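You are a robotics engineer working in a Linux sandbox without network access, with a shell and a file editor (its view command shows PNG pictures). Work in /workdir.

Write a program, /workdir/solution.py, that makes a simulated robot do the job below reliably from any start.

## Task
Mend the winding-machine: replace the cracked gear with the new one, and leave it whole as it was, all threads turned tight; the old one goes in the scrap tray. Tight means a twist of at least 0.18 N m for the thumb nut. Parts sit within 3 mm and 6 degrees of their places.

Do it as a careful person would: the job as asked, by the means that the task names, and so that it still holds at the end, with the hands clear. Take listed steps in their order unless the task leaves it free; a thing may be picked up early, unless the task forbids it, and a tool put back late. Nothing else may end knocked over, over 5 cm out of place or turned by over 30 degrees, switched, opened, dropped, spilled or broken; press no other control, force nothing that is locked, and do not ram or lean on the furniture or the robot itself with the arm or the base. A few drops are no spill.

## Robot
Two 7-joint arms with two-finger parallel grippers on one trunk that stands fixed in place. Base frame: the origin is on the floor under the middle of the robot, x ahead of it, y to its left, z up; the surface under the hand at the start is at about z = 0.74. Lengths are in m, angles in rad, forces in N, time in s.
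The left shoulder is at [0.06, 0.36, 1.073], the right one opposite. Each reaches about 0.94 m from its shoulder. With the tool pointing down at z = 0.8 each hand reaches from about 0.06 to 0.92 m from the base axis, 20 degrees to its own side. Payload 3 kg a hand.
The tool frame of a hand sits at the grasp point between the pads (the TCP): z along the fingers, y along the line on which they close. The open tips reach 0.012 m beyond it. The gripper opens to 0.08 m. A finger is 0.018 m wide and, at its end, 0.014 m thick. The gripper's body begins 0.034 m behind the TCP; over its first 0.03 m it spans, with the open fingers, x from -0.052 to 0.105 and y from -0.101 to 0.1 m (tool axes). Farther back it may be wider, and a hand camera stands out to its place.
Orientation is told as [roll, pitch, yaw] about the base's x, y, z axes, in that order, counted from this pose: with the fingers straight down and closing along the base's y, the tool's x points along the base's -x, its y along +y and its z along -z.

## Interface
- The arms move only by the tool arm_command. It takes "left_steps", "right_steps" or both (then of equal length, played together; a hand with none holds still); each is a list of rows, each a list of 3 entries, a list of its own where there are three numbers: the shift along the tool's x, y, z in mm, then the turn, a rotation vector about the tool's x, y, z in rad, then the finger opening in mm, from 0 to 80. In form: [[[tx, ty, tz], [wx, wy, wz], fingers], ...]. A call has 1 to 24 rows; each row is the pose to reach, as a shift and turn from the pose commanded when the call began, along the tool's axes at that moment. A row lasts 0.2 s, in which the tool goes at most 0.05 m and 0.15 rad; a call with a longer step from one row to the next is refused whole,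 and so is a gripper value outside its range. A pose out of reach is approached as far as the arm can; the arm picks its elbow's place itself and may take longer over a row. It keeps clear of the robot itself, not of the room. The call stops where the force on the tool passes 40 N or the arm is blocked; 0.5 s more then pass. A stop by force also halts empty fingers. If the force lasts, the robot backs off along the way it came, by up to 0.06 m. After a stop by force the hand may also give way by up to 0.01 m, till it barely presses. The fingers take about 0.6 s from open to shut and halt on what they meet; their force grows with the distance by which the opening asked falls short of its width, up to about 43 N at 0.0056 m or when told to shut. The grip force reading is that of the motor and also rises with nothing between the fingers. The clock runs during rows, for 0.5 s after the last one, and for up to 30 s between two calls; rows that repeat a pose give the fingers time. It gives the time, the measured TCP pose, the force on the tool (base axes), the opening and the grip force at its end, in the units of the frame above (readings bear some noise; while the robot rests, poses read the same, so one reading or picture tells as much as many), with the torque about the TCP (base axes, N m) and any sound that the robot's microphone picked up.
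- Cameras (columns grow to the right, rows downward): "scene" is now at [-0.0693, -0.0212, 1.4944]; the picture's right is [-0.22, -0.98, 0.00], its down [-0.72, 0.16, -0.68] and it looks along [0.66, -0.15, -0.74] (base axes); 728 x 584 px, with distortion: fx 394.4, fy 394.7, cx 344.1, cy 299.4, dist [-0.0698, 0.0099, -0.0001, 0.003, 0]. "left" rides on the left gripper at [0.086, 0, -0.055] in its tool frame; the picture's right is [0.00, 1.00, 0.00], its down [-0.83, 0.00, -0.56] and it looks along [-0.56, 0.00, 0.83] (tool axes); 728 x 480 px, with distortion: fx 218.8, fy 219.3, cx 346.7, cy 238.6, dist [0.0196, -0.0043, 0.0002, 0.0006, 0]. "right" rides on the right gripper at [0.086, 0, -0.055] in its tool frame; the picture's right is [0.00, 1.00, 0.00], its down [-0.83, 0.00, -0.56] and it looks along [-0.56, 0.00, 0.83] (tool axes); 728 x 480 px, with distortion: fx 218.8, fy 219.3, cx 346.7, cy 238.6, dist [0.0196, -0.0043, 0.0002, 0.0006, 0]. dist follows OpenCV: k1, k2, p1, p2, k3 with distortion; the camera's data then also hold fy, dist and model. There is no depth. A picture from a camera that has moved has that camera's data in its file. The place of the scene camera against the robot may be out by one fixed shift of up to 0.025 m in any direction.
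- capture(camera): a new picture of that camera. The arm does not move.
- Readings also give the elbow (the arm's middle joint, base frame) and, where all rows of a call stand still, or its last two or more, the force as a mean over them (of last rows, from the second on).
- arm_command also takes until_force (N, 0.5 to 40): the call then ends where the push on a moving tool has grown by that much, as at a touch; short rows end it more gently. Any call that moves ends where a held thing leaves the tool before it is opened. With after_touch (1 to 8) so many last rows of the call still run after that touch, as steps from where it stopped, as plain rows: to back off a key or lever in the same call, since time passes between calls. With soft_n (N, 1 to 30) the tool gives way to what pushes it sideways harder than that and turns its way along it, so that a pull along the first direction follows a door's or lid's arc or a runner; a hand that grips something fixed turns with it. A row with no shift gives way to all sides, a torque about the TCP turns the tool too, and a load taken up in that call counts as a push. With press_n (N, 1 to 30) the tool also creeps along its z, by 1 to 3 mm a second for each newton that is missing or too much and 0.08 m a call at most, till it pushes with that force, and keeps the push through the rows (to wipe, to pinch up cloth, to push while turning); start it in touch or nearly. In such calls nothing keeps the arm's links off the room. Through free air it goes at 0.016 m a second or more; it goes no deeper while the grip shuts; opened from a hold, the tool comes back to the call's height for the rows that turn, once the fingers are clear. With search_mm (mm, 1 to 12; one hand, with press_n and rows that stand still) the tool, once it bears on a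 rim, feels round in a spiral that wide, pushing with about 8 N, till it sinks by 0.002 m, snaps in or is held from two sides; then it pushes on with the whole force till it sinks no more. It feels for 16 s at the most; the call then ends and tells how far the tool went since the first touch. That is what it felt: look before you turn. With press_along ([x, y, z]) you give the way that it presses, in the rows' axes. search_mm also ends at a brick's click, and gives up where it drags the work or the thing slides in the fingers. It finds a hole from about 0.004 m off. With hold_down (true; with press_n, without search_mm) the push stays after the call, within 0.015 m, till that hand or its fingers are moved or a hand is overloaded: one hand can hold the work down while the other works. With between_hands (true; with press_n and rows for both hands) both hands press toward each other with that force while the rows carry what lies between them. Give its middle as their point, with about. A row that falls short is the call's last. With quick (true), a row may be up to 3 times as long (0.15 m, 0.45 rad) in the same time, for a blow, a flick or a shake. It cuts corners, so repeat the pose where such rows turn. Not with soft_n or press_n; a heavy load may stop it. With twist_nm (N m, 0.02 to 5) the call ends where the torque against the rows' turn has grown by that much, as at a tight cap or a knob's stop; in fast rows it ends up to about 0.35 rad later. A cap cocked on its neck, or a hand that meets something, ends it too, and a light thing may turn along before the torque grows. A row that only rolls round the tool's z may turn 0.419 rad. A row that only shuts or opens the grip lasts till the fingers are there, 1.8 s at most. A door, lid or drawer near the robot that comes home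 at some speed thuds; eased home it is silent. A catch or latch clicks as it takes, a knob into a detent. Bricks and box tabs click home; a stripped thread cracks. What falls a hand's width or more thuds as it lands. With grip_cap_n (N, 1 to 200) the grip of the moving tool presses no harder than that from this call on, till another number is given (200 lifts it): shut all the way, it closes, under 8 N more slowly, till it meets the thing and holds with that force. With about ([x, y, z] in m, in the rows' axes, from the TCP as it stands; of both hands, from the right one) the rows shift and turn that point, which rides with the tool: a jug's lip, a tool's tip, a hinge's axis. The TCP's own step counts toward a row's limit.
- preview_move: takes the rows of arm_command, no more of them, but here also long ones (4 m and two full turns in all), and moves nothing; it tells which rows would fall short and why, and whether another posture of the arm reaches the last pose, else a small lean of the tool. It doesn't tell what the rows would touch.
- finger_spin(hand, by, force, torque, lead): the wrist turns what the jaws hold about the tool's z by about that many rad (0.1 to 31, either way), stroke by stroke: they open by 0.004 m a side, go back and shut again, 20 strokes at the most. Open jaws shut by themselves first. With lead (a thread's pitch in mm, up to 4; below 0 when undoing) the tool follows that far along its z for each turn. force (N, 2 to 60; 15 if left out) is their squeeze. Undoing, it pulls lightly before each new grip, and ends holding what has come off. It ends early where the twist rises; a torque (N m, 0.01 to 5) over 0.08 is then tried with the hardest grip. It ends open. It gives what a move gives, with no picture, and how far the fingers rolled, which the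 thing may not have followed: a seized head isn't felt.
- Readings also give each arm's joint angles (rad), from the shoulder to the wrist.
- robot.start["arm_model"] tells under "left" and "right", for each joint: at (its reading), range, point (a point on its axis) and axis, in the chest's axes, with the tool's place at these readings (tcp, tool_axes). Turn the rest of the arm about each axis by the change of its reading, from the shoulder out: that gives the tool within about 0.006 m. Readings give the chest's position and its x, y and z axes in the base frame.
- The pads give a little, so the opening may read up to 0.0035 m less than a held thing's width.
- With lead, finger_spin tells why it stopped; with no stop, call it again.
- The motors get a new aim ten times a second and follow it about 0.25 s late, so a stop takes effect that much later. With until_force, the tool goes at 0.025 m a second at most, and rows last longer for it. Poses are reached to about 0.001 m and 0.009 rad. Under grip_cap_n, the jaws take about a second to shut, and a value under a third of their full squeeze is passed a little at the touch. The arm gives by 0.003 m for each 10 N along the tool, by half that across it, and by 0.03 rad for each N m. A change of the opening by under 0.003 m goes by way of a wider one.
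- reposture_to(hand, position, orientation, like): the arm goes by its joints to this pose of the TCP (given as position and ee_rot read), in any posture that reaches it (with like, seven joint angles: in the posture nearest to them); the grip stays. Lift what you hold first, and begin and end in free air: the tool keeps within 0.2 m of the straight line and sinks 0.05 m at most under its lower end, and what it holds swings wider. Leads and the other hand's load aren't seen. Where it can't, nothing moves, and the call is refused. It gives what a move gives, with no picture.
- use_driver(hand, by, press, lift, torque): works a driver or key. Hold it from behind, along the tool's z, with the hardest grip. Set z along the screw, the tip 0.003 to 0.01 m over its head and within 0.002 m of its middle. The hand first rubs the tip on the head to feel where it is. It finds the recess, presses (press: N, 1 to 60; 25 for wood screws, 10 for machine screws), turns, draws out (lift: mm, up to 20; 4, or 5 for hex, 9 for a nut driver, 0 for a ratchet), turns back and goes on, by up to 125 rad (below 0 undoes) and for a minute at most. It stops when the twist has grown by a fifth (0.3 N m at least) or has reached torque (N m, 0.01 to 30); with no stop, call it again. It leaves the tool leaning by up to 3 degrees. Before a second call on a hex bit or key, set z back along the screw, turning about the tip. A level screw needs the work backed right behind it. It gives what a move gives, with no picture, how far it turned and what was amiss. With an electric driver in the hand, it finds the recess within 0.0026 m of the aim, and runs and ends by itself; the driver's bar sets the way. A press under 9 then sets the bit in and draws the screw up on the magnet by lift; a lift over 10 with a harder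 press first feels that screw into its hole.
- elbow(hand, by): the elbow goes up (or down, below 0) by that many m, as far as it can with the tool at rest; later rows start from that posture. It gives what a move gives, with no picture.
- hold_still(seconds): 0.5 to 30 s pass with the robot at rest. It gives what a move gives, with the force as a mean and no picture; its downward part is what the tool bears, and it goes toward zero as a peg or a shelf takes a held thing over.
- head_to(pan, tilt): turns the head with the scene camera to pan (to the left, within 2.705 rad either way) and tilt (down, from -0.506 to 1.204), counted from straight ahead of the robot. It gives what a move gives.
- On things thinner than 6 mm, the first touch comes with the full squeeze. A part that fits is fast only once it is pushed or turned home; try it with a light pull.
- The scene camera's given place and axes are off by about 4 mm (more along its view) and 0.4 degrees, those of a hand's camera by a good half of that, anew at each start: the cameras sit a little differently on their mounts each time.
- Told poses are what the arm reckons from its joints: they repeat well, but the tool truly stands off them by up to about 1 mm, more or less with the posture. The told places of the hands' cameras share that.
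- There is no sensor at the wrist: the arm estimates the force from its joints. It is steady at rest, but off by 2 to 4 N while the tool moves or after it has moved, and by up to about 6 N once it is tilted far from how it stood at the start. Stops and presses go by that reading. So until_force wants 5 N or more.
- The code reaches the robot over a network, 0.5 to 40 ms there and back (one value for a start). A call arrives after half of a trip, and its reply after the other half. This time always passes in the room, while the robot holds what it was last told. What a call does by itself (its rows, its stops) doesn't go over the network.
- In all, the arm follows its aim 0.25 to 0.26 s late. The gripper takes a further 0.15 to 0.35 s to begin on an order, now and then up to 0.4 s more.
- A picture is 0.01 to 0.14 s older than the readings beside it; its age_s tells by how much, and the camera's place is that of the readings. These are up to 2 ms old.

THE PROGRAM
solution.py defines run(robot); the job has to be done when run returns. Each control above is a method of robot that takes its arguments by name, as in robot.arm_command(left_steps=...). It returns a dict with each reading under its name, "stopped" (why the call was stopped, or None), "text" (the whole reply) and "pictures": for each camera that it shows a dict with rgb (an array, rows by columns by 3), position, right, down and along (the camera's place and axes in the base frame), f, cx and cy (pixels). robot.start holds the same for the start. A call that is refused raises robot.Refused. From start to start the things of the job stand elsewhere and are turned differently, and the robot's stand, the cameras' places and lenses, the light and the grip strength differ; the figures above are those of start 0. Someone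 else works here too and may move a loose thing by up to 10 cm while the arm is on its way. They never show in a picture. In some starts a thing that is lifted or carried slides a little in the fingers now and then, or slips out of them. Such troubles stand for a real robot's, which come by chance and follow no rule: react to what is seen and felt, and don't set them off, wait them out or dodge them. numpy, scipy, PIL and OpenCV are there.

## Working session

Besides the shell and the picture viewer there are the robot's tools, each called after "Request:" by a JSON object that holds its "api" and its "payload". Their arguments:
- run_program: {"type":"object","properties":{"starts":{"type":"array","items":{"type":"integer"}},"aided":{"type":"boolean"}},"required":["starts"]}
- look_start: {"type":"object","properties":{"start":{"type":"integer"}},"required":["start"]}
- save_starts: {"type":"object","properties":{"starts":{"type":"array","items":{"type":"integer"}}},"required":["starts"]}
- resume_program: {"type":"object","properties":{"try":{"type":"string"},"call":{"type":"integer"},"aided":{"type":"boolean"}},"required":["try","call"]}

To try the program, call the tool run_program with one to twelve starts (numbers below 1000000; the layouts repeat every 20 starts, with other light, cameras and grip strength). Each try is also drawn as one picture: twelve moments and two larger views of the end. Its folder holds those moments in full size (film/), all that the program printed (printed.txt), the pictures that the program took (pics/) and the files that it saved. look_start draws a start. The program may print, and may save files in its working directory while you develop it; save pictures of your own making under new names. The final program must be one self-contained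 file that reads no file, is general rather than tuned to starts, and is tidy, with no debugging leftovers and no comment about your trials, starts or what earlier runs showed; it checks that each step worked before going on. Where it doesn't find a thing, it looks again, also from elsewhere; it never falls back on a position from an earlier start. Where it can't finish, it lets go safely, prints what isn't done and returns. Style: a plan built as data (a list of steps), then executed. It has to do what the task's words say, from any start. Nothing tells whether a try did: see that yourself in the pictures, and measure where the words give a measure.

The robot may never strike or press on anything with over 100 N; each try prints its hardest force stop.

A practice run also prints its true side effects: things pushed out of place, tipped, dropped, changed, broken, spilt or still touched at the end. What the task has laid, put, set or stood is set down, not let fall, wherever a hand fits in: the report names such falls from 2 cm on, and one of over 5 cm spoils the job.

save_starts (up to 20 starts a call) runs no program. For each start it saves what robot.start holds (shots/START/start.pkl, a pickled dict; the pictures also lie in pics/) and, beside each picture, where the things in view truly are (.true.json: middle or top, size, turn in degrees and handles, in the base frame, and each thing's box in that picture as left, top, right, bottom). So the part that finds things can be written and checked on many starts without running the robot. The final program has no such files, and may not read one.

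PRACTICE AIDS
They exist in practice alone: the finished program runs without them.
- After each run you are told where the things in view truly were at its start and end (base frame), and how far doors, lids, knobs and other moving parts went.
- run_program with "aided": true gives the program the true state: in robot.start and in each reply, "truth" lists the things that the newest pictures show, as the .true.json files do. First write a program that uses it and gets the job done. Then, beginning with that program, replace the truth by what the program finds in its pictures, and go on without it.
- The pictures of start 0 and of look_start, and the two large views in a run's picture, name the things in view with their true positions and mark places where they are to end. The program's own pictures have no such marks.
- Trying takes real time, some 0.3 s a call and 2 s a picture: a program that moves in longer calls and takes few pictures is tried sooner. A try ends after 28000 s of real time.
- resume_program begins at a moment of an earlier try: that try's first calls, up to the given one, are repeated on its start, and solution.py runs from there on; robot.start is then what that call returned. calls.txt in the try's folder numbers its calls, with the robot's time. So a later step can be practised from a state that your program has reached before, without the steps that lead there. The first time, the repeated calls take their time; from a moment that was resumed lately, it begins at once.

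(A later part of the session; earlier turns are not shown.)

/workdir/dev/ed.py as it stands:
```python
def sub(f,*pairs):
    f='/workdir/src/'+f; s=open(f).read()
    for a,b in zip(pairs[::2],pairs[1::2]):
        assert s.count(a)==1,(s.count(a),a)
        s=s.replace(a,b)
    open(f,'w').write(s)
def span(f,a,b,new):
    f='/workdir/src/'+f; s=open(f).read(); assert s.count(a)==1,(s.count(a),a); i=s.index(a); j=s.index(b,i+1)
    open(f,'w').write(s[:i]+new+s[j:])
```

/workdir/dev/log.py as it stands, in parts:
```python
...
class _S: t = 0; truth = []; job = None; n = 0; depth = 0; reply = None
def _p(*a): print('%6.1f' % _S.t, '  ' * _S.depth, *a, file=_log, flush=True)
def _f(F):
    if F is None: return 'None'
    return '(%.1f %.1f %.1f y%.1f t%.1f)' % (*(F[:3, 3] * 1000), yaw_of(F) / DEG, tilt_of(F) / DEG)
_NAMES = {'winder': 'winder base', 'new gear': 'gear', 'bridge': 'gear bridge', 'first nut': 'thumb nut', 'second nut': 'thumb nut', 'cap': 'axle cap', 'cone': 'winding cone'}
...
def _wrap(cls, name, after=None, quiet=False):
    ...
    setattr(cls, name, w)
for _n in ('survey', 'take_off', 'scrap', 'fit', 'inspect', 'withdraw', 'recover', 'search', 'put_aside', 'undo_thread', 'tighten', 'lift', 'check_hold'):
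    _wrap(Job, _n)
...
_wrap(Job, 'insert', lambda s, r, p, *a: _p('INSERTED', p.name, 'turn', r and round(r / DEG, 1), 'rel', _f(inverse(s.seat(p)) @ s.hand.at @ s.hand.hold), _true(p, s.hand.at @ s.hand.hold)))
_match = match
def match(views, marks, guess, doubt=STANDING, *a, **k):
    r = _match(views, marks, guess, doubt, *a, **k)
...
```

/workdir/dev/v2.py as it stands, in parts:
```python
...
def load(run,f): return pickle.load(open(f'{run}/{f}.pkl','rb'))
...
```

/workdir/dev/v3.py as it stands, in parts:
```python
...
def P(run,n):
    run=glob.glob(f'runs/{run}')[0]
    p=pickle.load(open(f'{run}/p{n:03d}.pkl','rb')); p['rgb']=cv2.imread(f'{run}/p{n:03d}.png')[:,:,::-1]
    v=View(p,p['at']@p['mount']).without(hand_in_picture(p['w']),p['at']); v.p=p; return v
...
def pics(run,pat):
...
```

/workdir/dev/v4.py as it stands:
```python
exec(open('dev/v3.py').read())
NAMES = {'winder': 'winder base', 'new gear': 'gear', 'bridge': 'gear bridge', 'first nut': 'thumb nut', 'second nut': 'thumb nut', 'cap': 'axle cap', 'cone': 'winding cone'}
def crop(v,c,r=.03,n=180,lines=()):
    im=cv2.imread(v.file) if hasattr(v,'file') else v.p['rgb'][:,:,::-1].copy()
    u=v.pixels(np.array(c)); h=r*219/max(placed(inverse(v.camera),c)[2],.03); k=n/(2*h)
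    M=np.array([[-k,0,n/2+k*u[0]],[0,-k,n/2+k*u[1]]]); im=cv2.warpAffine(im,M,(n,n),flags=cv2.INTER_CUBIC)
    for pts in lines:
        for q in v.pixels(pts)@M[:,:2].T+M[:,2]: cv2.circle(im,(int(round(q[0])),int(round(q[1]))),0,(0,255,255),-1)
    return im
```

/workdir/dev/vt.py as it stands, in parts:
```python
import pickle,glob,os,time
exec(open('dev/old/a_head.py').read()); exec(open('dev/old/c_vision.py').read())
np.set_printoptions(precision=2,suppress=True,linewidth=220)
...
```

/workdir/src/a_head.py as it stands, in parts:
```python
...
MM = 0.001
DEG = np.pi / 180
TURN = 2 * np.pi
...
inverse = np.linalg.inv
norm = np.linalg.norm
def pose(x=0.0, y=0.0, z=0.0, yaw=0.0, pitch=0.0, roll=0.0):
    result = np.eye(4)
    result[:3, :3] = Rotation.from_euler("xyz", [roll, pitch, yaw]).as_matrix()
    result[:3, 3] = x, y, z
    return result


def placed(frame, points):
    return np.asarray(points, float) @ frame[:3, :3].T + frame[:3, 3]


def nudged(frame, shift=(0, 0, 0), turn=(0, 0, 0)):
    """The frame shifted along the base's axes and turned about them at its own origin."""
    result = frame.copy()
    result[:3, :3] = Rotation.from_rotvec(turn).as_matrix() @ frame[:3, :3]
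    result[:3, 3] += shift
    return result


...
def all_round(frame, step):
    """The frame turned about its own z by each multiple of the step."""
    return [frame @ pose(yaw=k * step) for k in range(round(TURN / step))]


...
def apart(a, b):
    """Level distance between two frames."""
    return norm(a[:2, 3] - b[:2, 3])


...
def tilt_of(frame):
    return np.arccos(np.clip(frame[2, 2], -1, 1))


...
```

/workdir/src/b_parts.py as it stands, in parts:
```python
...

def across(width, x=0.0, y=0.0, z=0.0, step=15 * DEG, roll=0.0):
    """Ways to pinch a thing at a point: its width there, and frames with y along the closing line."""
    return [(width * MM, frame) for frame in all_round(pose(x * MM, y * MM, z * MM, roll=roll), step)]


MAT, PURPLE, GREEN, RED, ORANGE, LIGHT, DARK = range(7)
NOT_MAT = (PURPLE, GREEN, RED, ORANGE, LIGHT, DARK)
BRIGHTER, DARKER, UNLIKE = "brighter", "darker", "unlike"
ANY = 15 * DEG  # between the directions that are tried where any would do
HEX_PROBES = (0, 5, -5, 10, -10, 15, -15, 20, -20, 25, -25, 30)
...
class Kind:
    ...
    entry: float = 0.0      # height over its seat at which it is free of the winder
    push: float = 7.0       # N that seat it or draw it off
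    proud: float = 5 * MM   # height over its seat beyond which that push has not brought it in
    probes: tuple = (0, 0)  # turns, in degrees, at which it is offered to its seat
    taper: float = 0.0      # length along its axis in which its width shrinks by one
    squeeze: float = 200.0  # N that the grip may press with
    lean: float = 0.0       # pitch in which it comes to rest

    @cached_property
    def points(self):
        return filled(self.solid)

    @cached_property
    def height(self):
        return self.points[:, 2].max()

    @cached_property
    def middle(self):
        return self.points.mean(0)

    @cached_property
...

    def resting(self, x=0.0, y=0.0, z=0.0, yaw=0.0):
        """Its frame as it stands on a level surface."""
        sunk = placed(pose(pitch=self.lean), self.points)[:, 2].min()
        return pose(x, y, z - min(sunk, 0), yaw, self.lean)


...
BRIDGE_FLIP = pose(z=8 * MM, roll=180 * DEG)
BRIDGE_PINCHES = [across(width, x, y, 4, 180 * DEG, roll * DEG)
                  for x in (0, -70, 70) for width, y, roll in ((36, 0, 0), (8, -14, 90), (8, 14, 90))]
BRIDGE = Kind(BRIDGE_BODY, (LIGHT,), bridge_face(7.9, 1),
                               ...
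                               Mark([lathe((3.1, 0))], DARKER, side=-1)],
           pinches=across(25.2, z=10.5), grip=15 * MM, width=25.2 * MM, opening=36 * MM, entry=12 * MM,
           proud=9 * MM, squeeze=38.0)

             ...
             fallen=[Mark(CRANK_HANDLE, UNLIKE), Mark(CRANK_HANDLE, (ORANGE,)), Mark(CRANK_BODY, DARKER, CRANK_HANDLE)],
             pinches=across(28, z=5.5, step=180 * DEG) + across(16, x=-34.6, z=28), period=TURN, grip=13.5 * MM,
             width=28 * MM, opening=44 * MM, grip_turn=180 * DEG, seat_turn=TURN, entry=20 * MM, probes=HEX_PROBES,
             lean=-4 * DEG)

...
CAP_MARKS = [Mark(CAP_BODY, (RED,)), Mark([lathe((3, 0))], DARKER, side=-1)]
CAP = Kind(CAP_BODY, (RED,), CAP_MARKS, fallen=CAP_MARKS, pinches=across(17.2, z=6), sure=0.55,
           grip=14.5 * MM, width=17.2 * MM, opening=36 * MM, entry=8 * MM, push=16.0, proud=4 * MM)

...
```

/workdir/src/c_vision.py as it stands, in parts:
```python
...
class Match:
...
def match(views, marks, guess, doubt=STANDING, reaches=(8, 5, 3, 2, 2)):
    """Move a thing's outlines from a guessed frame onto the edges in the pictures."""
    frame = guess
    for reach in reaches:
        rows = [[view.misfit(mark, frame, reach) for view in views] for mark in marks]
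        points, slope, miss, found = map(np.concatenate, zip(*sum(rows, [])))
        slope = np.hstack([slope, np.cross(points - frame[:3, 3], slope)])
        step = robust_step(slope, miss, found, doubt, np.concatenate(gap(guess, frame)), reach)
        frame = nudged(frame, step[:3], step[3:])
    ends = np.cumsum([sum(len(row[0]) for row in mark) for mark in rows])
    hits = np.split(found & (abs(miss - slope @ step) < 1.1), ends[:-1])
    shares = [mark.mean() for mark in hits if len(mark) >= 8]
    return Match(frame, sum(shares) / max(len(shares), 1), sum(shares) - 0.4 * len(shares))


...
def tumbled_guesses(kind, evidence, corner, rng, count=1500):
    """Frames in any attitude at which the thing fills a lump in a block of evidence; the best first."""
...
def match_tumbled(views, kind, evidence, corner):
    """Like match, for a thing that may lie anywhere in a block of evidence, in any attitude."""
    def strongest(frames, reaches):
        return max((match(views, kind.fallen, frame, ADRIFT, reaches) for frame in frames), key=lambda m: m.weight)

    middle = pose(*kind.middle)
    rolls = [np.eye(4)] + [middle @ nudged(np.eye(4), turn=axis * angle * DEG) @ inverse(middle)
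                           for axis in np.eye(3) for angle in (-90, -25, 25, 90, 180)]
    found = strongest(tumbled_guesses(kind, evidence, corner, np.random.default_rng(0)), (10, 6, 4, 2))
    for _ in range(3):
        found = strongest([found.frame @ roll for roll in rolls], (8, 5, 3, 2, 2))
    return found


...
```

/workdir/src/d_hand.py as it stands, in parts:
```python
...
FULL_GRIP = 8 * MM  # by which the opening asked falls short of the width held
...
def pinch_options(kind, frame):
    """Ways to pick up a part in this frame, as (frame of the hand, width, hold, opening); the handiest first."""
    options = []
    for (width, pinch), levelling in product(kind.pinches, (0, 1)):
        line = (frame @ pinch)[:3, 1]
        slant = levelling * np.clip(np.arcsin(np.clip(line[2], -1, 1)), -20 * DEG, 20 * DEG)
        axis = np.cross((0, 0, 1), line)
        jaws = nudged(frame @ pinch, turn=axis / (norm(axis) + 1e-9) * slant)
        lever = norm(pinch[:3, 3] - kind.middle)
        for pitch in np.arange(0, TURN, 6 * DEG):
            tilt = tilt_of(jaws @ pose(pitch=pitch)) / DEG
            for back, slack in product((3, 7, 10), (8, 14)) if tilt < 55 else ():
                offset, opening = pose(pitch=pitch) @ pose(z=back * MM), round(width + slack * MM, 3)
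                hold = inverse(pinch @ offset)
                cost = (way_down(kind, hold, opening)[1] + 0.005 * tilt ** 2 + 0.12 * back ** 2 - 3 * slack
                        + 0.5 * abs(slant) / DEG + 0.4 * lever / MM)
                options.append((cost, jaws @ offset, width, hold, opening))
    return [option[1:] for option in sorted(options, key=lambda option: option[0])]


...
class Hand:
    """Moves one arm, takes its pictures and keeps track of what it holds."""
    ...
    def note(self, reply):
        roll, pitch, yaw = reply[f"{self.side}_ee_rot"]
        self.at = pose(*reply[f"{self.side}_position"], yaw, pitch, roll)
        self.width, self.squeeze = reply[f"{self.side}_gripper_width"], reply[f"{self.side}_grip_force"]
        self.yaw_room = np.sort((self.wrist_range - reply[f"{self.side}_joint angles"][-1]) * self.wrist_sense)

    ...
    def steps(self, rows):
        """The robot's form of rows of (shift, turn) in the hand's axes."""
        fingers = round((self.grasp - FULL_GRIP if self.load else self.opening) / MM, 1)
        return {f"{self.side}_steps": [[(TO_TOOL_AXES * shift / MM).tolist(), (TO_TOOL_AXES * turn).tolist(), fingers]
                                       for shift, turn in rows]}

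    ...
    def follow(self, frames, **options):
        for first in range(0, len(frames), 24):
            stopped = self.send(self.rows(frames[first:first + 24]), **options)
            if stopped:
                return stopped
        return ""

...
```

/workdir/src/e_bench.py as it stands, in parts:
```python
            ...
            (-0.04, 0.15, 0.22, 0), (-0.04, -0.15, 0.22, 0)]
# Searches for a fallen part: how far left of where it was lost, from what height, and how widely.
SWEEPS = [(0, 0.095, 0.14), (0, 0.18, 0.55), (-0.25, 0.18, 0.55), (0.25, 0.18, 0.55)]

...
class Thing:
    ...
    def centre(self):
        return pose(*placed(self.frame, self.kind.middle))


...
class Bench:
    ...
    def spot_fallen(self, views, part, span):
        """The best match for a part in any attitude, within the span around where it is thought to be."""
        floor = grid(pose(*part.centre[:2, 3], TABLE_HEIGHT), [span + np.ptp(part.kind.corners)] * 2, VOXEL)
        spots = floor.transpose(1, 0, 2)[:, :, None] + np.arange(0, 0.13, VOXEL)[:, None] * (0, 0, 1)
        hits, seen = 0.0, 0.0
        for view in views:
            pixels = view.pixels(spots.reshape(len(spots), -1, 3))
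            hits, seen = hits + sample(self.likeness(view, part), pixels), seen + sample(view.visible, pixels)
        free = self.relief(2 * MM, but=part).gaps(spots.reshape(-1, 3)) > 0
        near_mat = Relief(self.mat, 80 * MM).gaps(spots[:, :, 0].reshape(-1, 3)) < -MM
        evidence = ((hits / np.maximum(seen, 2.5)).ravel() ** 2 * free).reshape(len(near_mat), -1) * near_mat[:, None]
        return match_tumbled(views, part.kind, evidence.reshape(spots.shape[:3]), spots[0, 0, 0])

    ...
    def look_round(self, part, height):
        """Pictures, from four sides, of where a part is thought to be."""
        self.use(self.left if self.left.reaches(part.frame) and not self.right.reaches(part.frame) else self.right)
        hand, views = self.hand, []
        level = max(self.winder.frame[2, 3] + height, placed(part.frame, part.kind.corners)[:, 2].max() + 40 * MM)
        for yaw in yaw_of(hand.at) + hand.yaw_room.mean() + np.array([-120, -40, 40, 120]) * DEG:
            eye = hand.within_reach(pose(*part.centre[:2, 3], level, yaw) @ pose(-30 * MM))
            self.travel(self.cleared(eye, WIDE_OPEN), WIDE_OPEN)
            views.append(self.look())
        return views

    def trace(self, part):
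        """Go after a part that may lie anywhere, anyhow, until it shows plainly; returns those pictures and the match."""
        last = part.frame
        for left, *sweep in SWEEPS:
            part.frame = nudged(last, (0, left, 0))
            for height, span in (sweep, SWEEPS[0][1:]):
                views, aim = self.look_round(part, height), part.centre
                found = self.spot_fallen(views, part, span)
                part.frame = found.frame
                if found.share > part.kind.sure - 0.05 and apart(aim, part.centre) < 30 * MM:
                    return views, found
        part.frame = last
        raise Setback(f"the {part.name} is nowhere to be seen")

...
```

View /workdir/v/c.png

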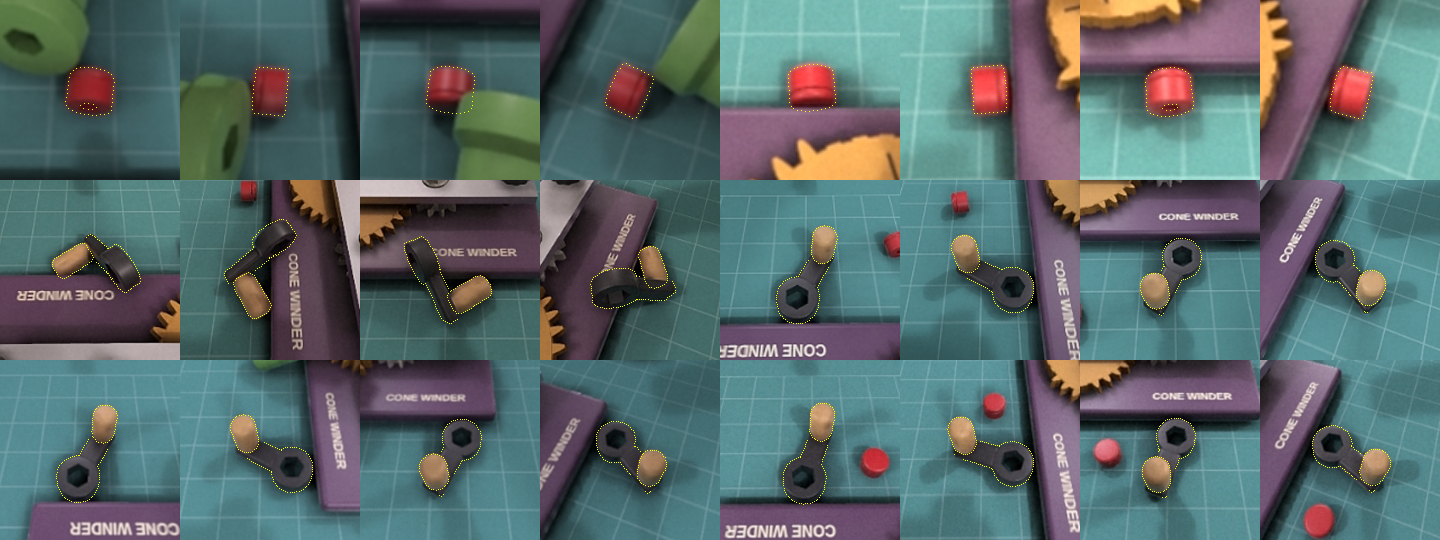

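```bash
cd /workdir && cat > dev/t17.py <<'E'
exec(open('dev/v4.py').read())
rows=[]
for r in (0,14,5,7,9,6,1,8):
    r='014_start%d'%r; V=[P(r,n) for n in pics(r,'X near cap')]; t=[t for v in V for t in v.p['truth'] if t['name']=='axle cap' and 'centre' in t][-1]
    rows.append(np.hstack([crop(v,t['centre'],.016,180) for v in V]))
cv2.imwrite('v/c.png',np.vstack([np.hstack(rows[i:i+2]) for i in (0,2,4,6)]))
E
python dev/t17.py
```

```text
(no output)
```

View /workdir/v/c.png

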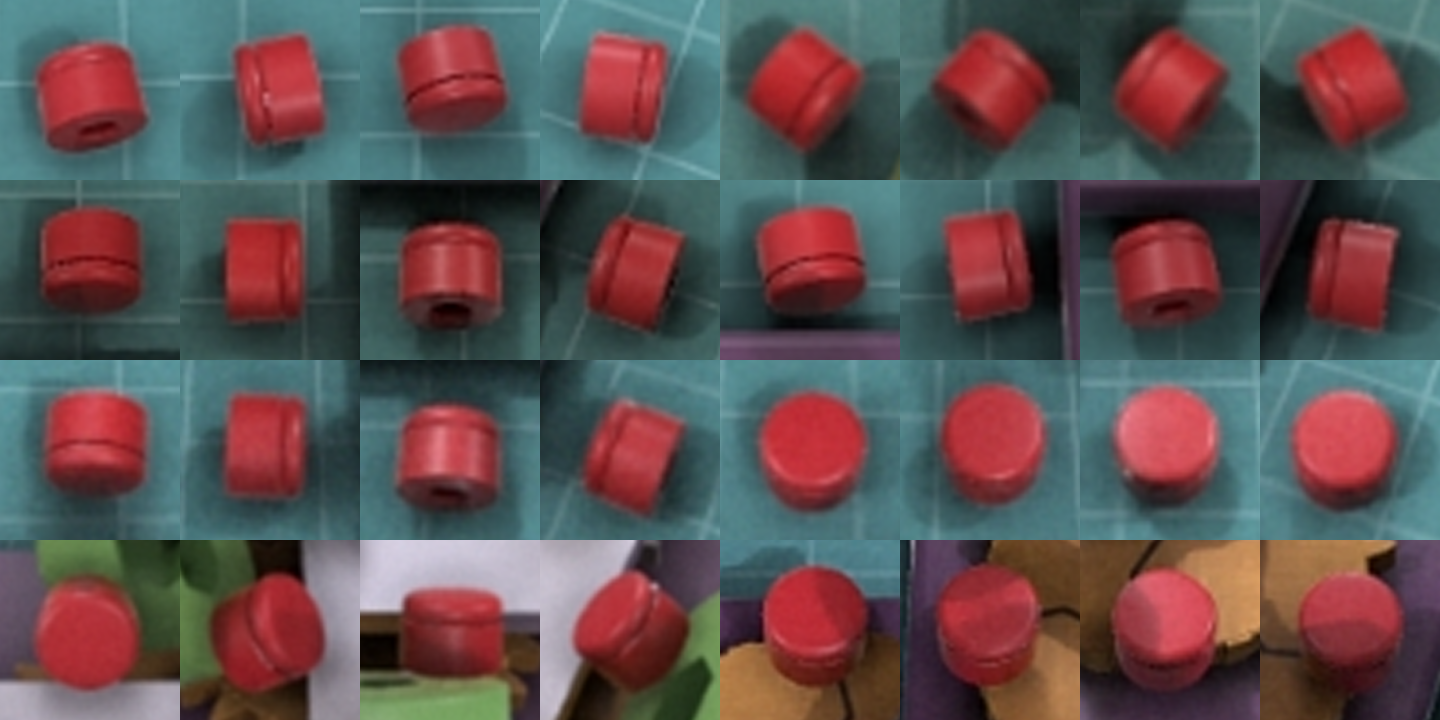

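```bash
cd /workdir && python - <<'E'
exec(open('dev/ed.py').read())
sub('d_hand.py','''            for back, slack in product((3, 7, 10), (8, 14)) if tilt < 55 else ():
                offset, opening = pose(pitch=pitch) @ pose(z=back * MM), round(width + slack * MM, 3)
''','''            for (aside, back), slack in product(PAD_SPOTS, (8, 14)) if tilt < 55 else ():
                offset, opening = pose(pitch=pitch) @ pose(aside * MM, 0, back * MM), round(width + slack * MM, 3)
''','0.12 * back ** 2 - 3 * slack\n                        + 0.5','0.12 * back ** 2 + abs(aside)\n                        - 3 * slack + 0.5',
'LEANS =','PAD_SPOTS = [(0, 3), (0, 7), (0, 10), (6, 7), (-6, 7)]  # of the TCP, in mm from the point that is pinched\nLEANS =')
sub('b_parts.py','''def across(width, x=0.0, y=0.0, z=0.0, step=15 * DEG, roll=0.0):
    """Ways to pinch a thing at a point: its width there, and frames with y along the closing line."""
    return [(width * MM, frame) for frame in all_round(pose(x * MM, y * MM, z * MM, roll=roll), step)]
''','''def across(width, x=0.0, y=0.0, z=0.0, step=15 * DEG, roll=0.0):
    """Ways to pinch a thing at a point: its width there, and frames with y along the closing line."""
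    return [(width * MM, frame) for frame in all_round(pose(x * MM, y * MM, z * MM, roll=roll), step)]


def through(bottom, top, x=0.0, y=0.0):
    """Ways to pinch it by its lower and upper faces."""
    return across(top - bottom, x, y, (bottom + top) / 2, 180 * DEG, 90 * DEG)
''','''BRIDGE_PINCHES = [across(width, x, y, 4, 180 * DEG, roll * DEG)
                  for x in (0, -70, 70) for width, y, roll in ((36, 0, 0), (8, -14, 90), (8, 14, 90))]''',
'''BRIDGE_PINCHES = [across(36, x, 0, 4, 180 * DEG) + through(0, 8, x, -14) + through(0, 8, x, 14)
                  for x in (0, -18, -70, 70)]''',
'''           pinches=across(25.2, z=10.5), grip=15 * MM, width=25.2 * MM, opening=36 * MM, entry=12 * MM,
           proud=9 * MM, squeeze=38.0)''','''           pinches=across(25.2, z=10.5) + through(0, 16), grip=15 * MM, width=25.2 * MM, opening=36 * MM,
           entry=12 * MM, proud=9 * MM, squeeze=38.0)''',
'''             pinches=across(28, z=5.5, step=180 * DEG) + across(16, x=-34.6, z=28), period=TURN, grip=13.5 * MM,
             width=28 * MM, opening=44 * MM, grip_turn=180 * DEG, seat_turn=TURN, entry=20 * MM, probes=HEX_PROBES,
             lean=-4 * DEG)''','''             pinches=across(28, z=5.5, step=180 * DEG) + across(16, x=-34.6, z=28) + through(0, 11, y=7)
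             + through(0, 11, y=-7), period=TURN, grip=13.5 * MM, width=28 * MM, opening=44 * MM,
             grip_turn=180 * DEG, seat_turn=TURN, entry=20 * MM, probes=HEX_PROBES, lean=-4 * DEG)''',
'pinches=across(17.2, z=6), sure=0.55,\n           grip','pinches=across(17.2, z=6) + through(0, 12.3),\n           sure=0.55, grip')
sub('c_vision.py','''    middle = pose(*kind.middle)
    rolls = [np.eye(4)] + [middle @ nudged(np.eye(4), turn=axis * angle * DEG) @ inverse(middle)
                           for axis in np.eye(3) for angle in (-90, -25, 25, 90, 180)]
    found = strongest(tumbled_guesses(kind, evidence, corner, np.random.default_rng(0)), (10, 6, 4, 2))
    for _ in range(3):
        found = strongest([found.frame @ roll for roll in rolls], (8, 5, 3, 2, 2))
''','''    middle, rng = pose(*kind.middle), np.random.default_rng(0)
    rolls = [np.zeros(3)] + [axis * angle * DEG for axis in np.eye(3) for angle in (-90, -25, 25, 90, 180)]
    found = strongest(tumbled_guesses(kind, evidence, corner, rng), (10, 6, 4, 2))
    for turns in (rolls + list(rng.normal(size=(20, 3))), rolls, rolls):
        found = strongest([found.frame @ nudged(middle, turn=turn) @ inverse(middle) for turn in turns],
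                          (8, 5, 3, 2, 2))
''')
sub('d_hand.py','''fingers = round((self.grasp - FULL_GRIP if self.load else self.opening) / MM, 1)''','''fingers = round(max(0, self.grasp - FULL_GRIP if self.load else self.opening) / MM, 1)''')
s=open('dev/log.py').read()
s=s.replace("'recover', 'search'","'free_hand', 'retrieve', 'look_round', 'set_down', 'search'")
s=s.replace("_match = match\n","""_E = lambda f: np.round(Rotation.from_matrix(f[:3, :3]).as_euler('xyz') / DEG).astype(int)
def _tc(thing, F):
    c = placed(F, (thing.kind.points.min(0) + thing.kind.points.max(0)) / 2)
    T = [t for t in _S.truth if t['name'] == _NAMES.get(thing.name, thing.name) and 'centre' in t]
    if not T: return ''
    t = min(T, key=lambda t: norm(np.array(t['centre']) - c))
    return 'CERR %s truetilt %s yaw %s' % ((c - t['centre']) * 1000, t['tilt'], t['yaw'])
_wrap(Job, 'spot_fallen', lambda s, r, v, p, span: _p('FALLEN', p.name, span, _f(r.frame), 'share %.2f w %.2f' % (r.share, r.weight), _tc(p, r.frame)), True)
_wrap(Job, 'stands_ready', lambda s, r, p, *a: _p('STANDS', p.name, r, _f(p.frame)), True)
_wrap(Job, 'pick_up_as_it_lies', lambda s, r, p: _p('PINCHED', p.name, 'w%.1f/%.1f o%.0f' % (s.hand.width * 1000, s.hand.grasp * 1000, s.hand.opening * 1000), 'tcp', inverse(s.hand.hold)[:3, 3] * 1000, 'hand', _E(s.hand.at), 'tilt %.0f' % (tilt_of(s.hand.at @ s.hand.hold) / DEG), _tc(p, s.hand.at @ s.hand.hold)))
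_wrap(Job, 'berth', lambda s, r, *a: s.hand.load.astray and _p('BERTH', _E(r), _f(r @ s.hand.hold)), True)
_match = match
""")
open('dev/log.py','w').write(s)
E
cat > dev/x3.py <<'E'


# ================= dev: injected slips =================
import zlib
class _I: rng = None; todo = {}
def _arm(job):
    _I.rng = np.random.default_rng(zlib.crc32(job.robot.start['pictures']['scene']['rgb'].tobytes()))
    _I.todo = {n: _I.rng.uniform(0, 1) for n in DROPS(_I.rng)}
    _p('X plan', _I.todo)
_fly = Hand.fly
def fly(self, frames):
    p = self.load
    if p and not p.astray and p.name in _I.todo and len(frames) > 4 and apart(frames[0], frames[-1]) > .04 and (not BACK(_I, p) or getattr(_I, 'fitting', 0)):
        k = int(_I.todo.pop(p.name) * min(len(frames) - 2, 10))
        steps = self.steps(self.rows(frames[:k + 3])); rows = list(steps.values())[0]
        for row in rows[k:]: row[2] = round(self.grasp * 1000 + 5, 1)
        self.note(self.robot.arm_command(**steps)); _p('X slip', p.name, k)
        return self.follow([self.at])
    return _fly(self, frames)
Hand.fly = fly
BACK = lambda I, p: False
E
cat > dev/x3a.py <<'E'
DROPS = lambda rng: ['cone', 'cap', 'crank']
PLAN = [(_arm,)] + PLAN[:4] + PLAN[-1:]
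TRIES = 5
E
cat > dev/rec.sh <<'E'
#!/bin/sh
for d in runs/$1; do echo "== $d"; grep 'SETBACK\|X slip\|FALLEN\|STANDS.*True\|PINCHED\|BERTH\|REFUSED\|Trace\|Error\|limit at 40' $d/log.txt | sed 's/  */ /g; s/\. [rl] .*limit at 40.*/40N/; s/SETBACK the.*is not in the fingers/LOST/; s/\[ /[/g' | cut -c1-${2:-150}; done
E
chmod +x dev/rec.sh; ./build.sh; (timeout 550 python dev/t18.py crank > /tmp/a.txt 2>&1 & timeout 550 python dev/t18.py cap; wait; cat /tmp/a.txt) | cut -c1-130;  ./build.sh dev/log.py dev/x3.py dev/x3a.py
```

```text
1527 solution.py
start0 cap tilt 89/90 sh 1.00 stands False #73 w17 o31 tcp[-6  6 12] pick[  0 -35  11] place[  0  48 135] resid 6 at [-98  23   3]
start1 cap tilt 47/48 sh 0.92 stands False #4901 w17 o31 tcp[ 0 -9 10] pick[  -2   23 -160] place[  0  51 150] resid 15 at [-99  2
start14 cap tilt 113/90 sh 0.79 stands False #443 w17 o31 tcp[10 -3  7] pick[-8 29 46] place[  0 -36  20] resid 48 at [-102   19  
start19 cap tilt 92/90 sh 0.71 stands False #5788 w17 o25 tcp[-6  2 -1] pick[   0   46 -176] place[  0  54 148] resid 84 at [-102 
start3 cap tilt 73/90 sh 0.66 stands True z -0.0
start5 cap tilt 88/90 sh 0.98 stands False #2098 w17 o31 tcp[7 2 5] pick[-2 -8  1] place[  0 -33   7] resid 63 at [-102   19   10]
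start6 cap tilt 1/0 sh 0.91 stands True z -0.0
start7 cap tilt 91/90 sh 0.82 stands False #3037 w17 o31 tcp[ 3 -5 -1] pick[  0 -11   9] place[  0 -27   6] resid 75 at [-103   19
start8 cap tilt 1/0 sh 0.91 stands False #812 w17 o31 tcp[ 2  1 16] pick[  -1   11 -157] place[   0   12 -135] resid 0 at [-98  23
start9 cap tilt 95/90 sh 0.78 stands False #2109 w17 o31 tcp[ 6 -2  3] pick[  0  19 179] place[  0  54 142] resid 60 at [-102   19
start0 crank tilt 4/4 sh 0.83 stands False #0 w16 o30 tcp[-34   0  31] pick[  0   2 -29] place[  0   2 -30] resid 4 at [-102  139 
start1 crank tilt 4/4 sh 0.81 stands False #0 w16 o30 tcp[-34   0  31] pick[  0   2 -29] place[  0   2 -30] resid 4 at [-99 139   
start14 crank tilt 35/36 sh 0.72 stands False #0 w16 o30 tcp[-34   0  31] pick[  0 -17   1] place[ -1  14 -15] resid 4 at [-98 139
start19 crank tilt 90/93 sh 0.79 stands False #173 w16 o30 tcp[-33   6  35] pick[   0   48 -141] place[   5  -41 -169] resid 4 at 
start3 crank tilt 3/4 sh 0.90 stands True z 1.1
start5 crank tilt 96/97 sh 0.75 stands False #1495 w11 o25 tcp[ 2 10  6] pick[  -6    2 -148] place[ 30  -3 163] resid 60 at [-98 
start6 crank tilt 4/4 sh 0.81 stands False #0 w16 o30 tcp[-34   0  31] pick[  0   2 -20] place[  0   2 -30] resid 4 at [-99 139   
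start7 crank tilt 89/93 sh 0.73 stands False #1301 w16 o30 tcp[-37   9  31] pick[ -9 -17 119] place[-10  60  66] resid 13 at [-99 
start8 crank tilt 91/93 sh 0.81 stands False #521 w16 o30 tcp[-32  -8  33] pick[ 0 31  2] place[  0 -45  75] resid 15 at [-102  13
start9 crank tilt 4/4 sh 0.92 stands True z 0.9
1637 solution.py
```

```bash
cd /workdir && python - <<'E'
exec(open('dev/ed.py').read())
sub('c_vision.py','''    shares = [mark.mean() for mark in hits if len(mark) >= 8]
    return Match(frame, sum(shares) / max(len(shares), 1), sum(shares) - 0.4 * len(shares))
''','''    shares, sizes = np.array([(mark.mean(), len(mark)) for mark in hits if len(mark) >= 8] or [(0, 1)]).T
    return Match(frame, shares.mean(), (shares - 0.45) @ np.sqrt(sizes / sizes.max()))
''')
sub('e_bench.py','''# Searches for a fallen part: how far left of where it was lost, from what height, and how widely.
SWEEPS = [(0, 0.095, 0.14), (0, 0.18, 0.55), (-0.25, 0.18, 0.55), (0.25, 0.18, 0.55)]''','''# Searches for a fallen part: how far left of where it was lost, from what height at least, and how widely.
CLOSELY, WIDELY = (0.06, 0.14), (0.18, 0.55)
SWEEPS = [(0, CLOSELY), (0, WIDELY), (-0.25, WIDELY), (0.25, WIDELY)]''','for left, *sweep in','for left, sweep in','(sweep, SWEEPS[0][1:])','(sweep, CLOSELY)',
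'''        level = max(self.winder.frame[2, 3] + height, placed(part.frame, part.kind.corners)[:, 2].max() + 40 * MM)
''','''        level = max(self.winder.frame[2, 3] + height, part.centre[2, 3] + min(part.kind.size, 0.08) + 30 * MM)
''','pose(-30 * MM))','pose(-20 * MM))','[span + np.ptp(part.kind.corners)] * 2','[span + part.kind.size] * 2')
sub('b_parts.py','''    def resting(self''','''    @cached_property
    def size(self):
        return np.ptp(self.points, axis=0).max()

    def resting(self''')
E
./build.sh; (timeout 550 python dev/t15.py near crank > /tmp/a.txt 2>&1 & timeout 550 python dev/t18.py real cap; wait; cat /tmp/a.txt) | cut -c1-80;  ./build.sh dev/log.py dev/x3.py dev/x3a.py
```

```text
1532 solution.py
start26 second nut tilt 97/90 sh 0.77 stands False #119 w25 o39 tcp[-5 -3 15] pi
start32 bridge tilt 105/105 sh 0.82 stands False #59 w8 o22 tcp[-18  21   4] pic
start34 cracked gear tilt 13/12 sh 0.62 stands False #0 w15 o29 tcp[ 0  0 36] pi
start0 cap tilt 89/90 sh 1.00 stands False #83 w17 o31 tcp[ 8  0 12] pick[  0 -3
start1 cap tilt 47/48 sh 0.93 stands False #6353 w17 o31 tcp[-5 -9  7] pick[   0
start14 cap tilt 90/90 sh 0.98 stands False #88 w17 o31 tcp[ 6  6 11] pick[  6 -
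start19 cap tilt 92/90 sh 0.70 stands False #5688 w17 o25 tcp[ 5  5 -1] pick[   
start3 cap tilt 90/90 sh 0.55 stands False #48 w17 o31 tcp[-8  2 12] pick[ -1 -3
start5 cap tilt 88/90 sh 0.98 stands False #2087 w17 o31 tcp[-7 -2  5] pick[-1 -
start6 cap tilt 1/0 sh 0.92 stands True z -0.0
start7 cap tilt 91/90 sh 0.82 stands False #2729 w17 o31 tcp[0 9 2] pick[   6   
start8 cap tilt 2/0 sh 0.91 stands False #778 w17 o31 tcp[-1 -2 16] pick[  -1   
start9 cap tilt 96/90 sh 0.78 stands False #2047 w17 o31 tcp[6 0 3] pick[  0  18
014_start0 crank 0.16 err [ 2.  -1.   0.8] tilt 4/4 share 0.83 w 0.95 6s
014_start1 crank 0.16 err [ 1.3 -0.8  0.8] tilt 4/4 share 0.82 w 0.91 7s
014_start14 crank 0.16 err [ 0.3 -0.3  1.4] tilt 36/36 share 0.72 w 0.64 8s
014_start19 crank 0.16 err [ 0.5 -0.5  2.2] tilt 90/93 share 0.80 w 0.87 8s
014_start3 crank 0.16 err [ 0.7 -0.4 -0.5] tilt 3/4 share 0.90 w 1.17 8s
014_start5 crank 0.16 err [-0.2  0.1  0.5] tilt 96/97 share 0.75 w 0.77 8s
014_start6 crank 0.16 err [1.2 1.  0.6] tilt 4/4 share 0.81 w 0.90 7s
014_start7 crank 0.16 err [0.6 1.5 3.7] tilt 89/93 share 0.73 w 0.68 8s
014_start8 crank 0.16 err [ 0.  -0.5  1. ] tilt 93/93 share 0.82 w 0.92 8s
014_start9 crank 0.16 err [ 0.8  0.8 -0.1] tilt 4/4 share 0.92 w 1.22 7s
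1642 solution.py
```

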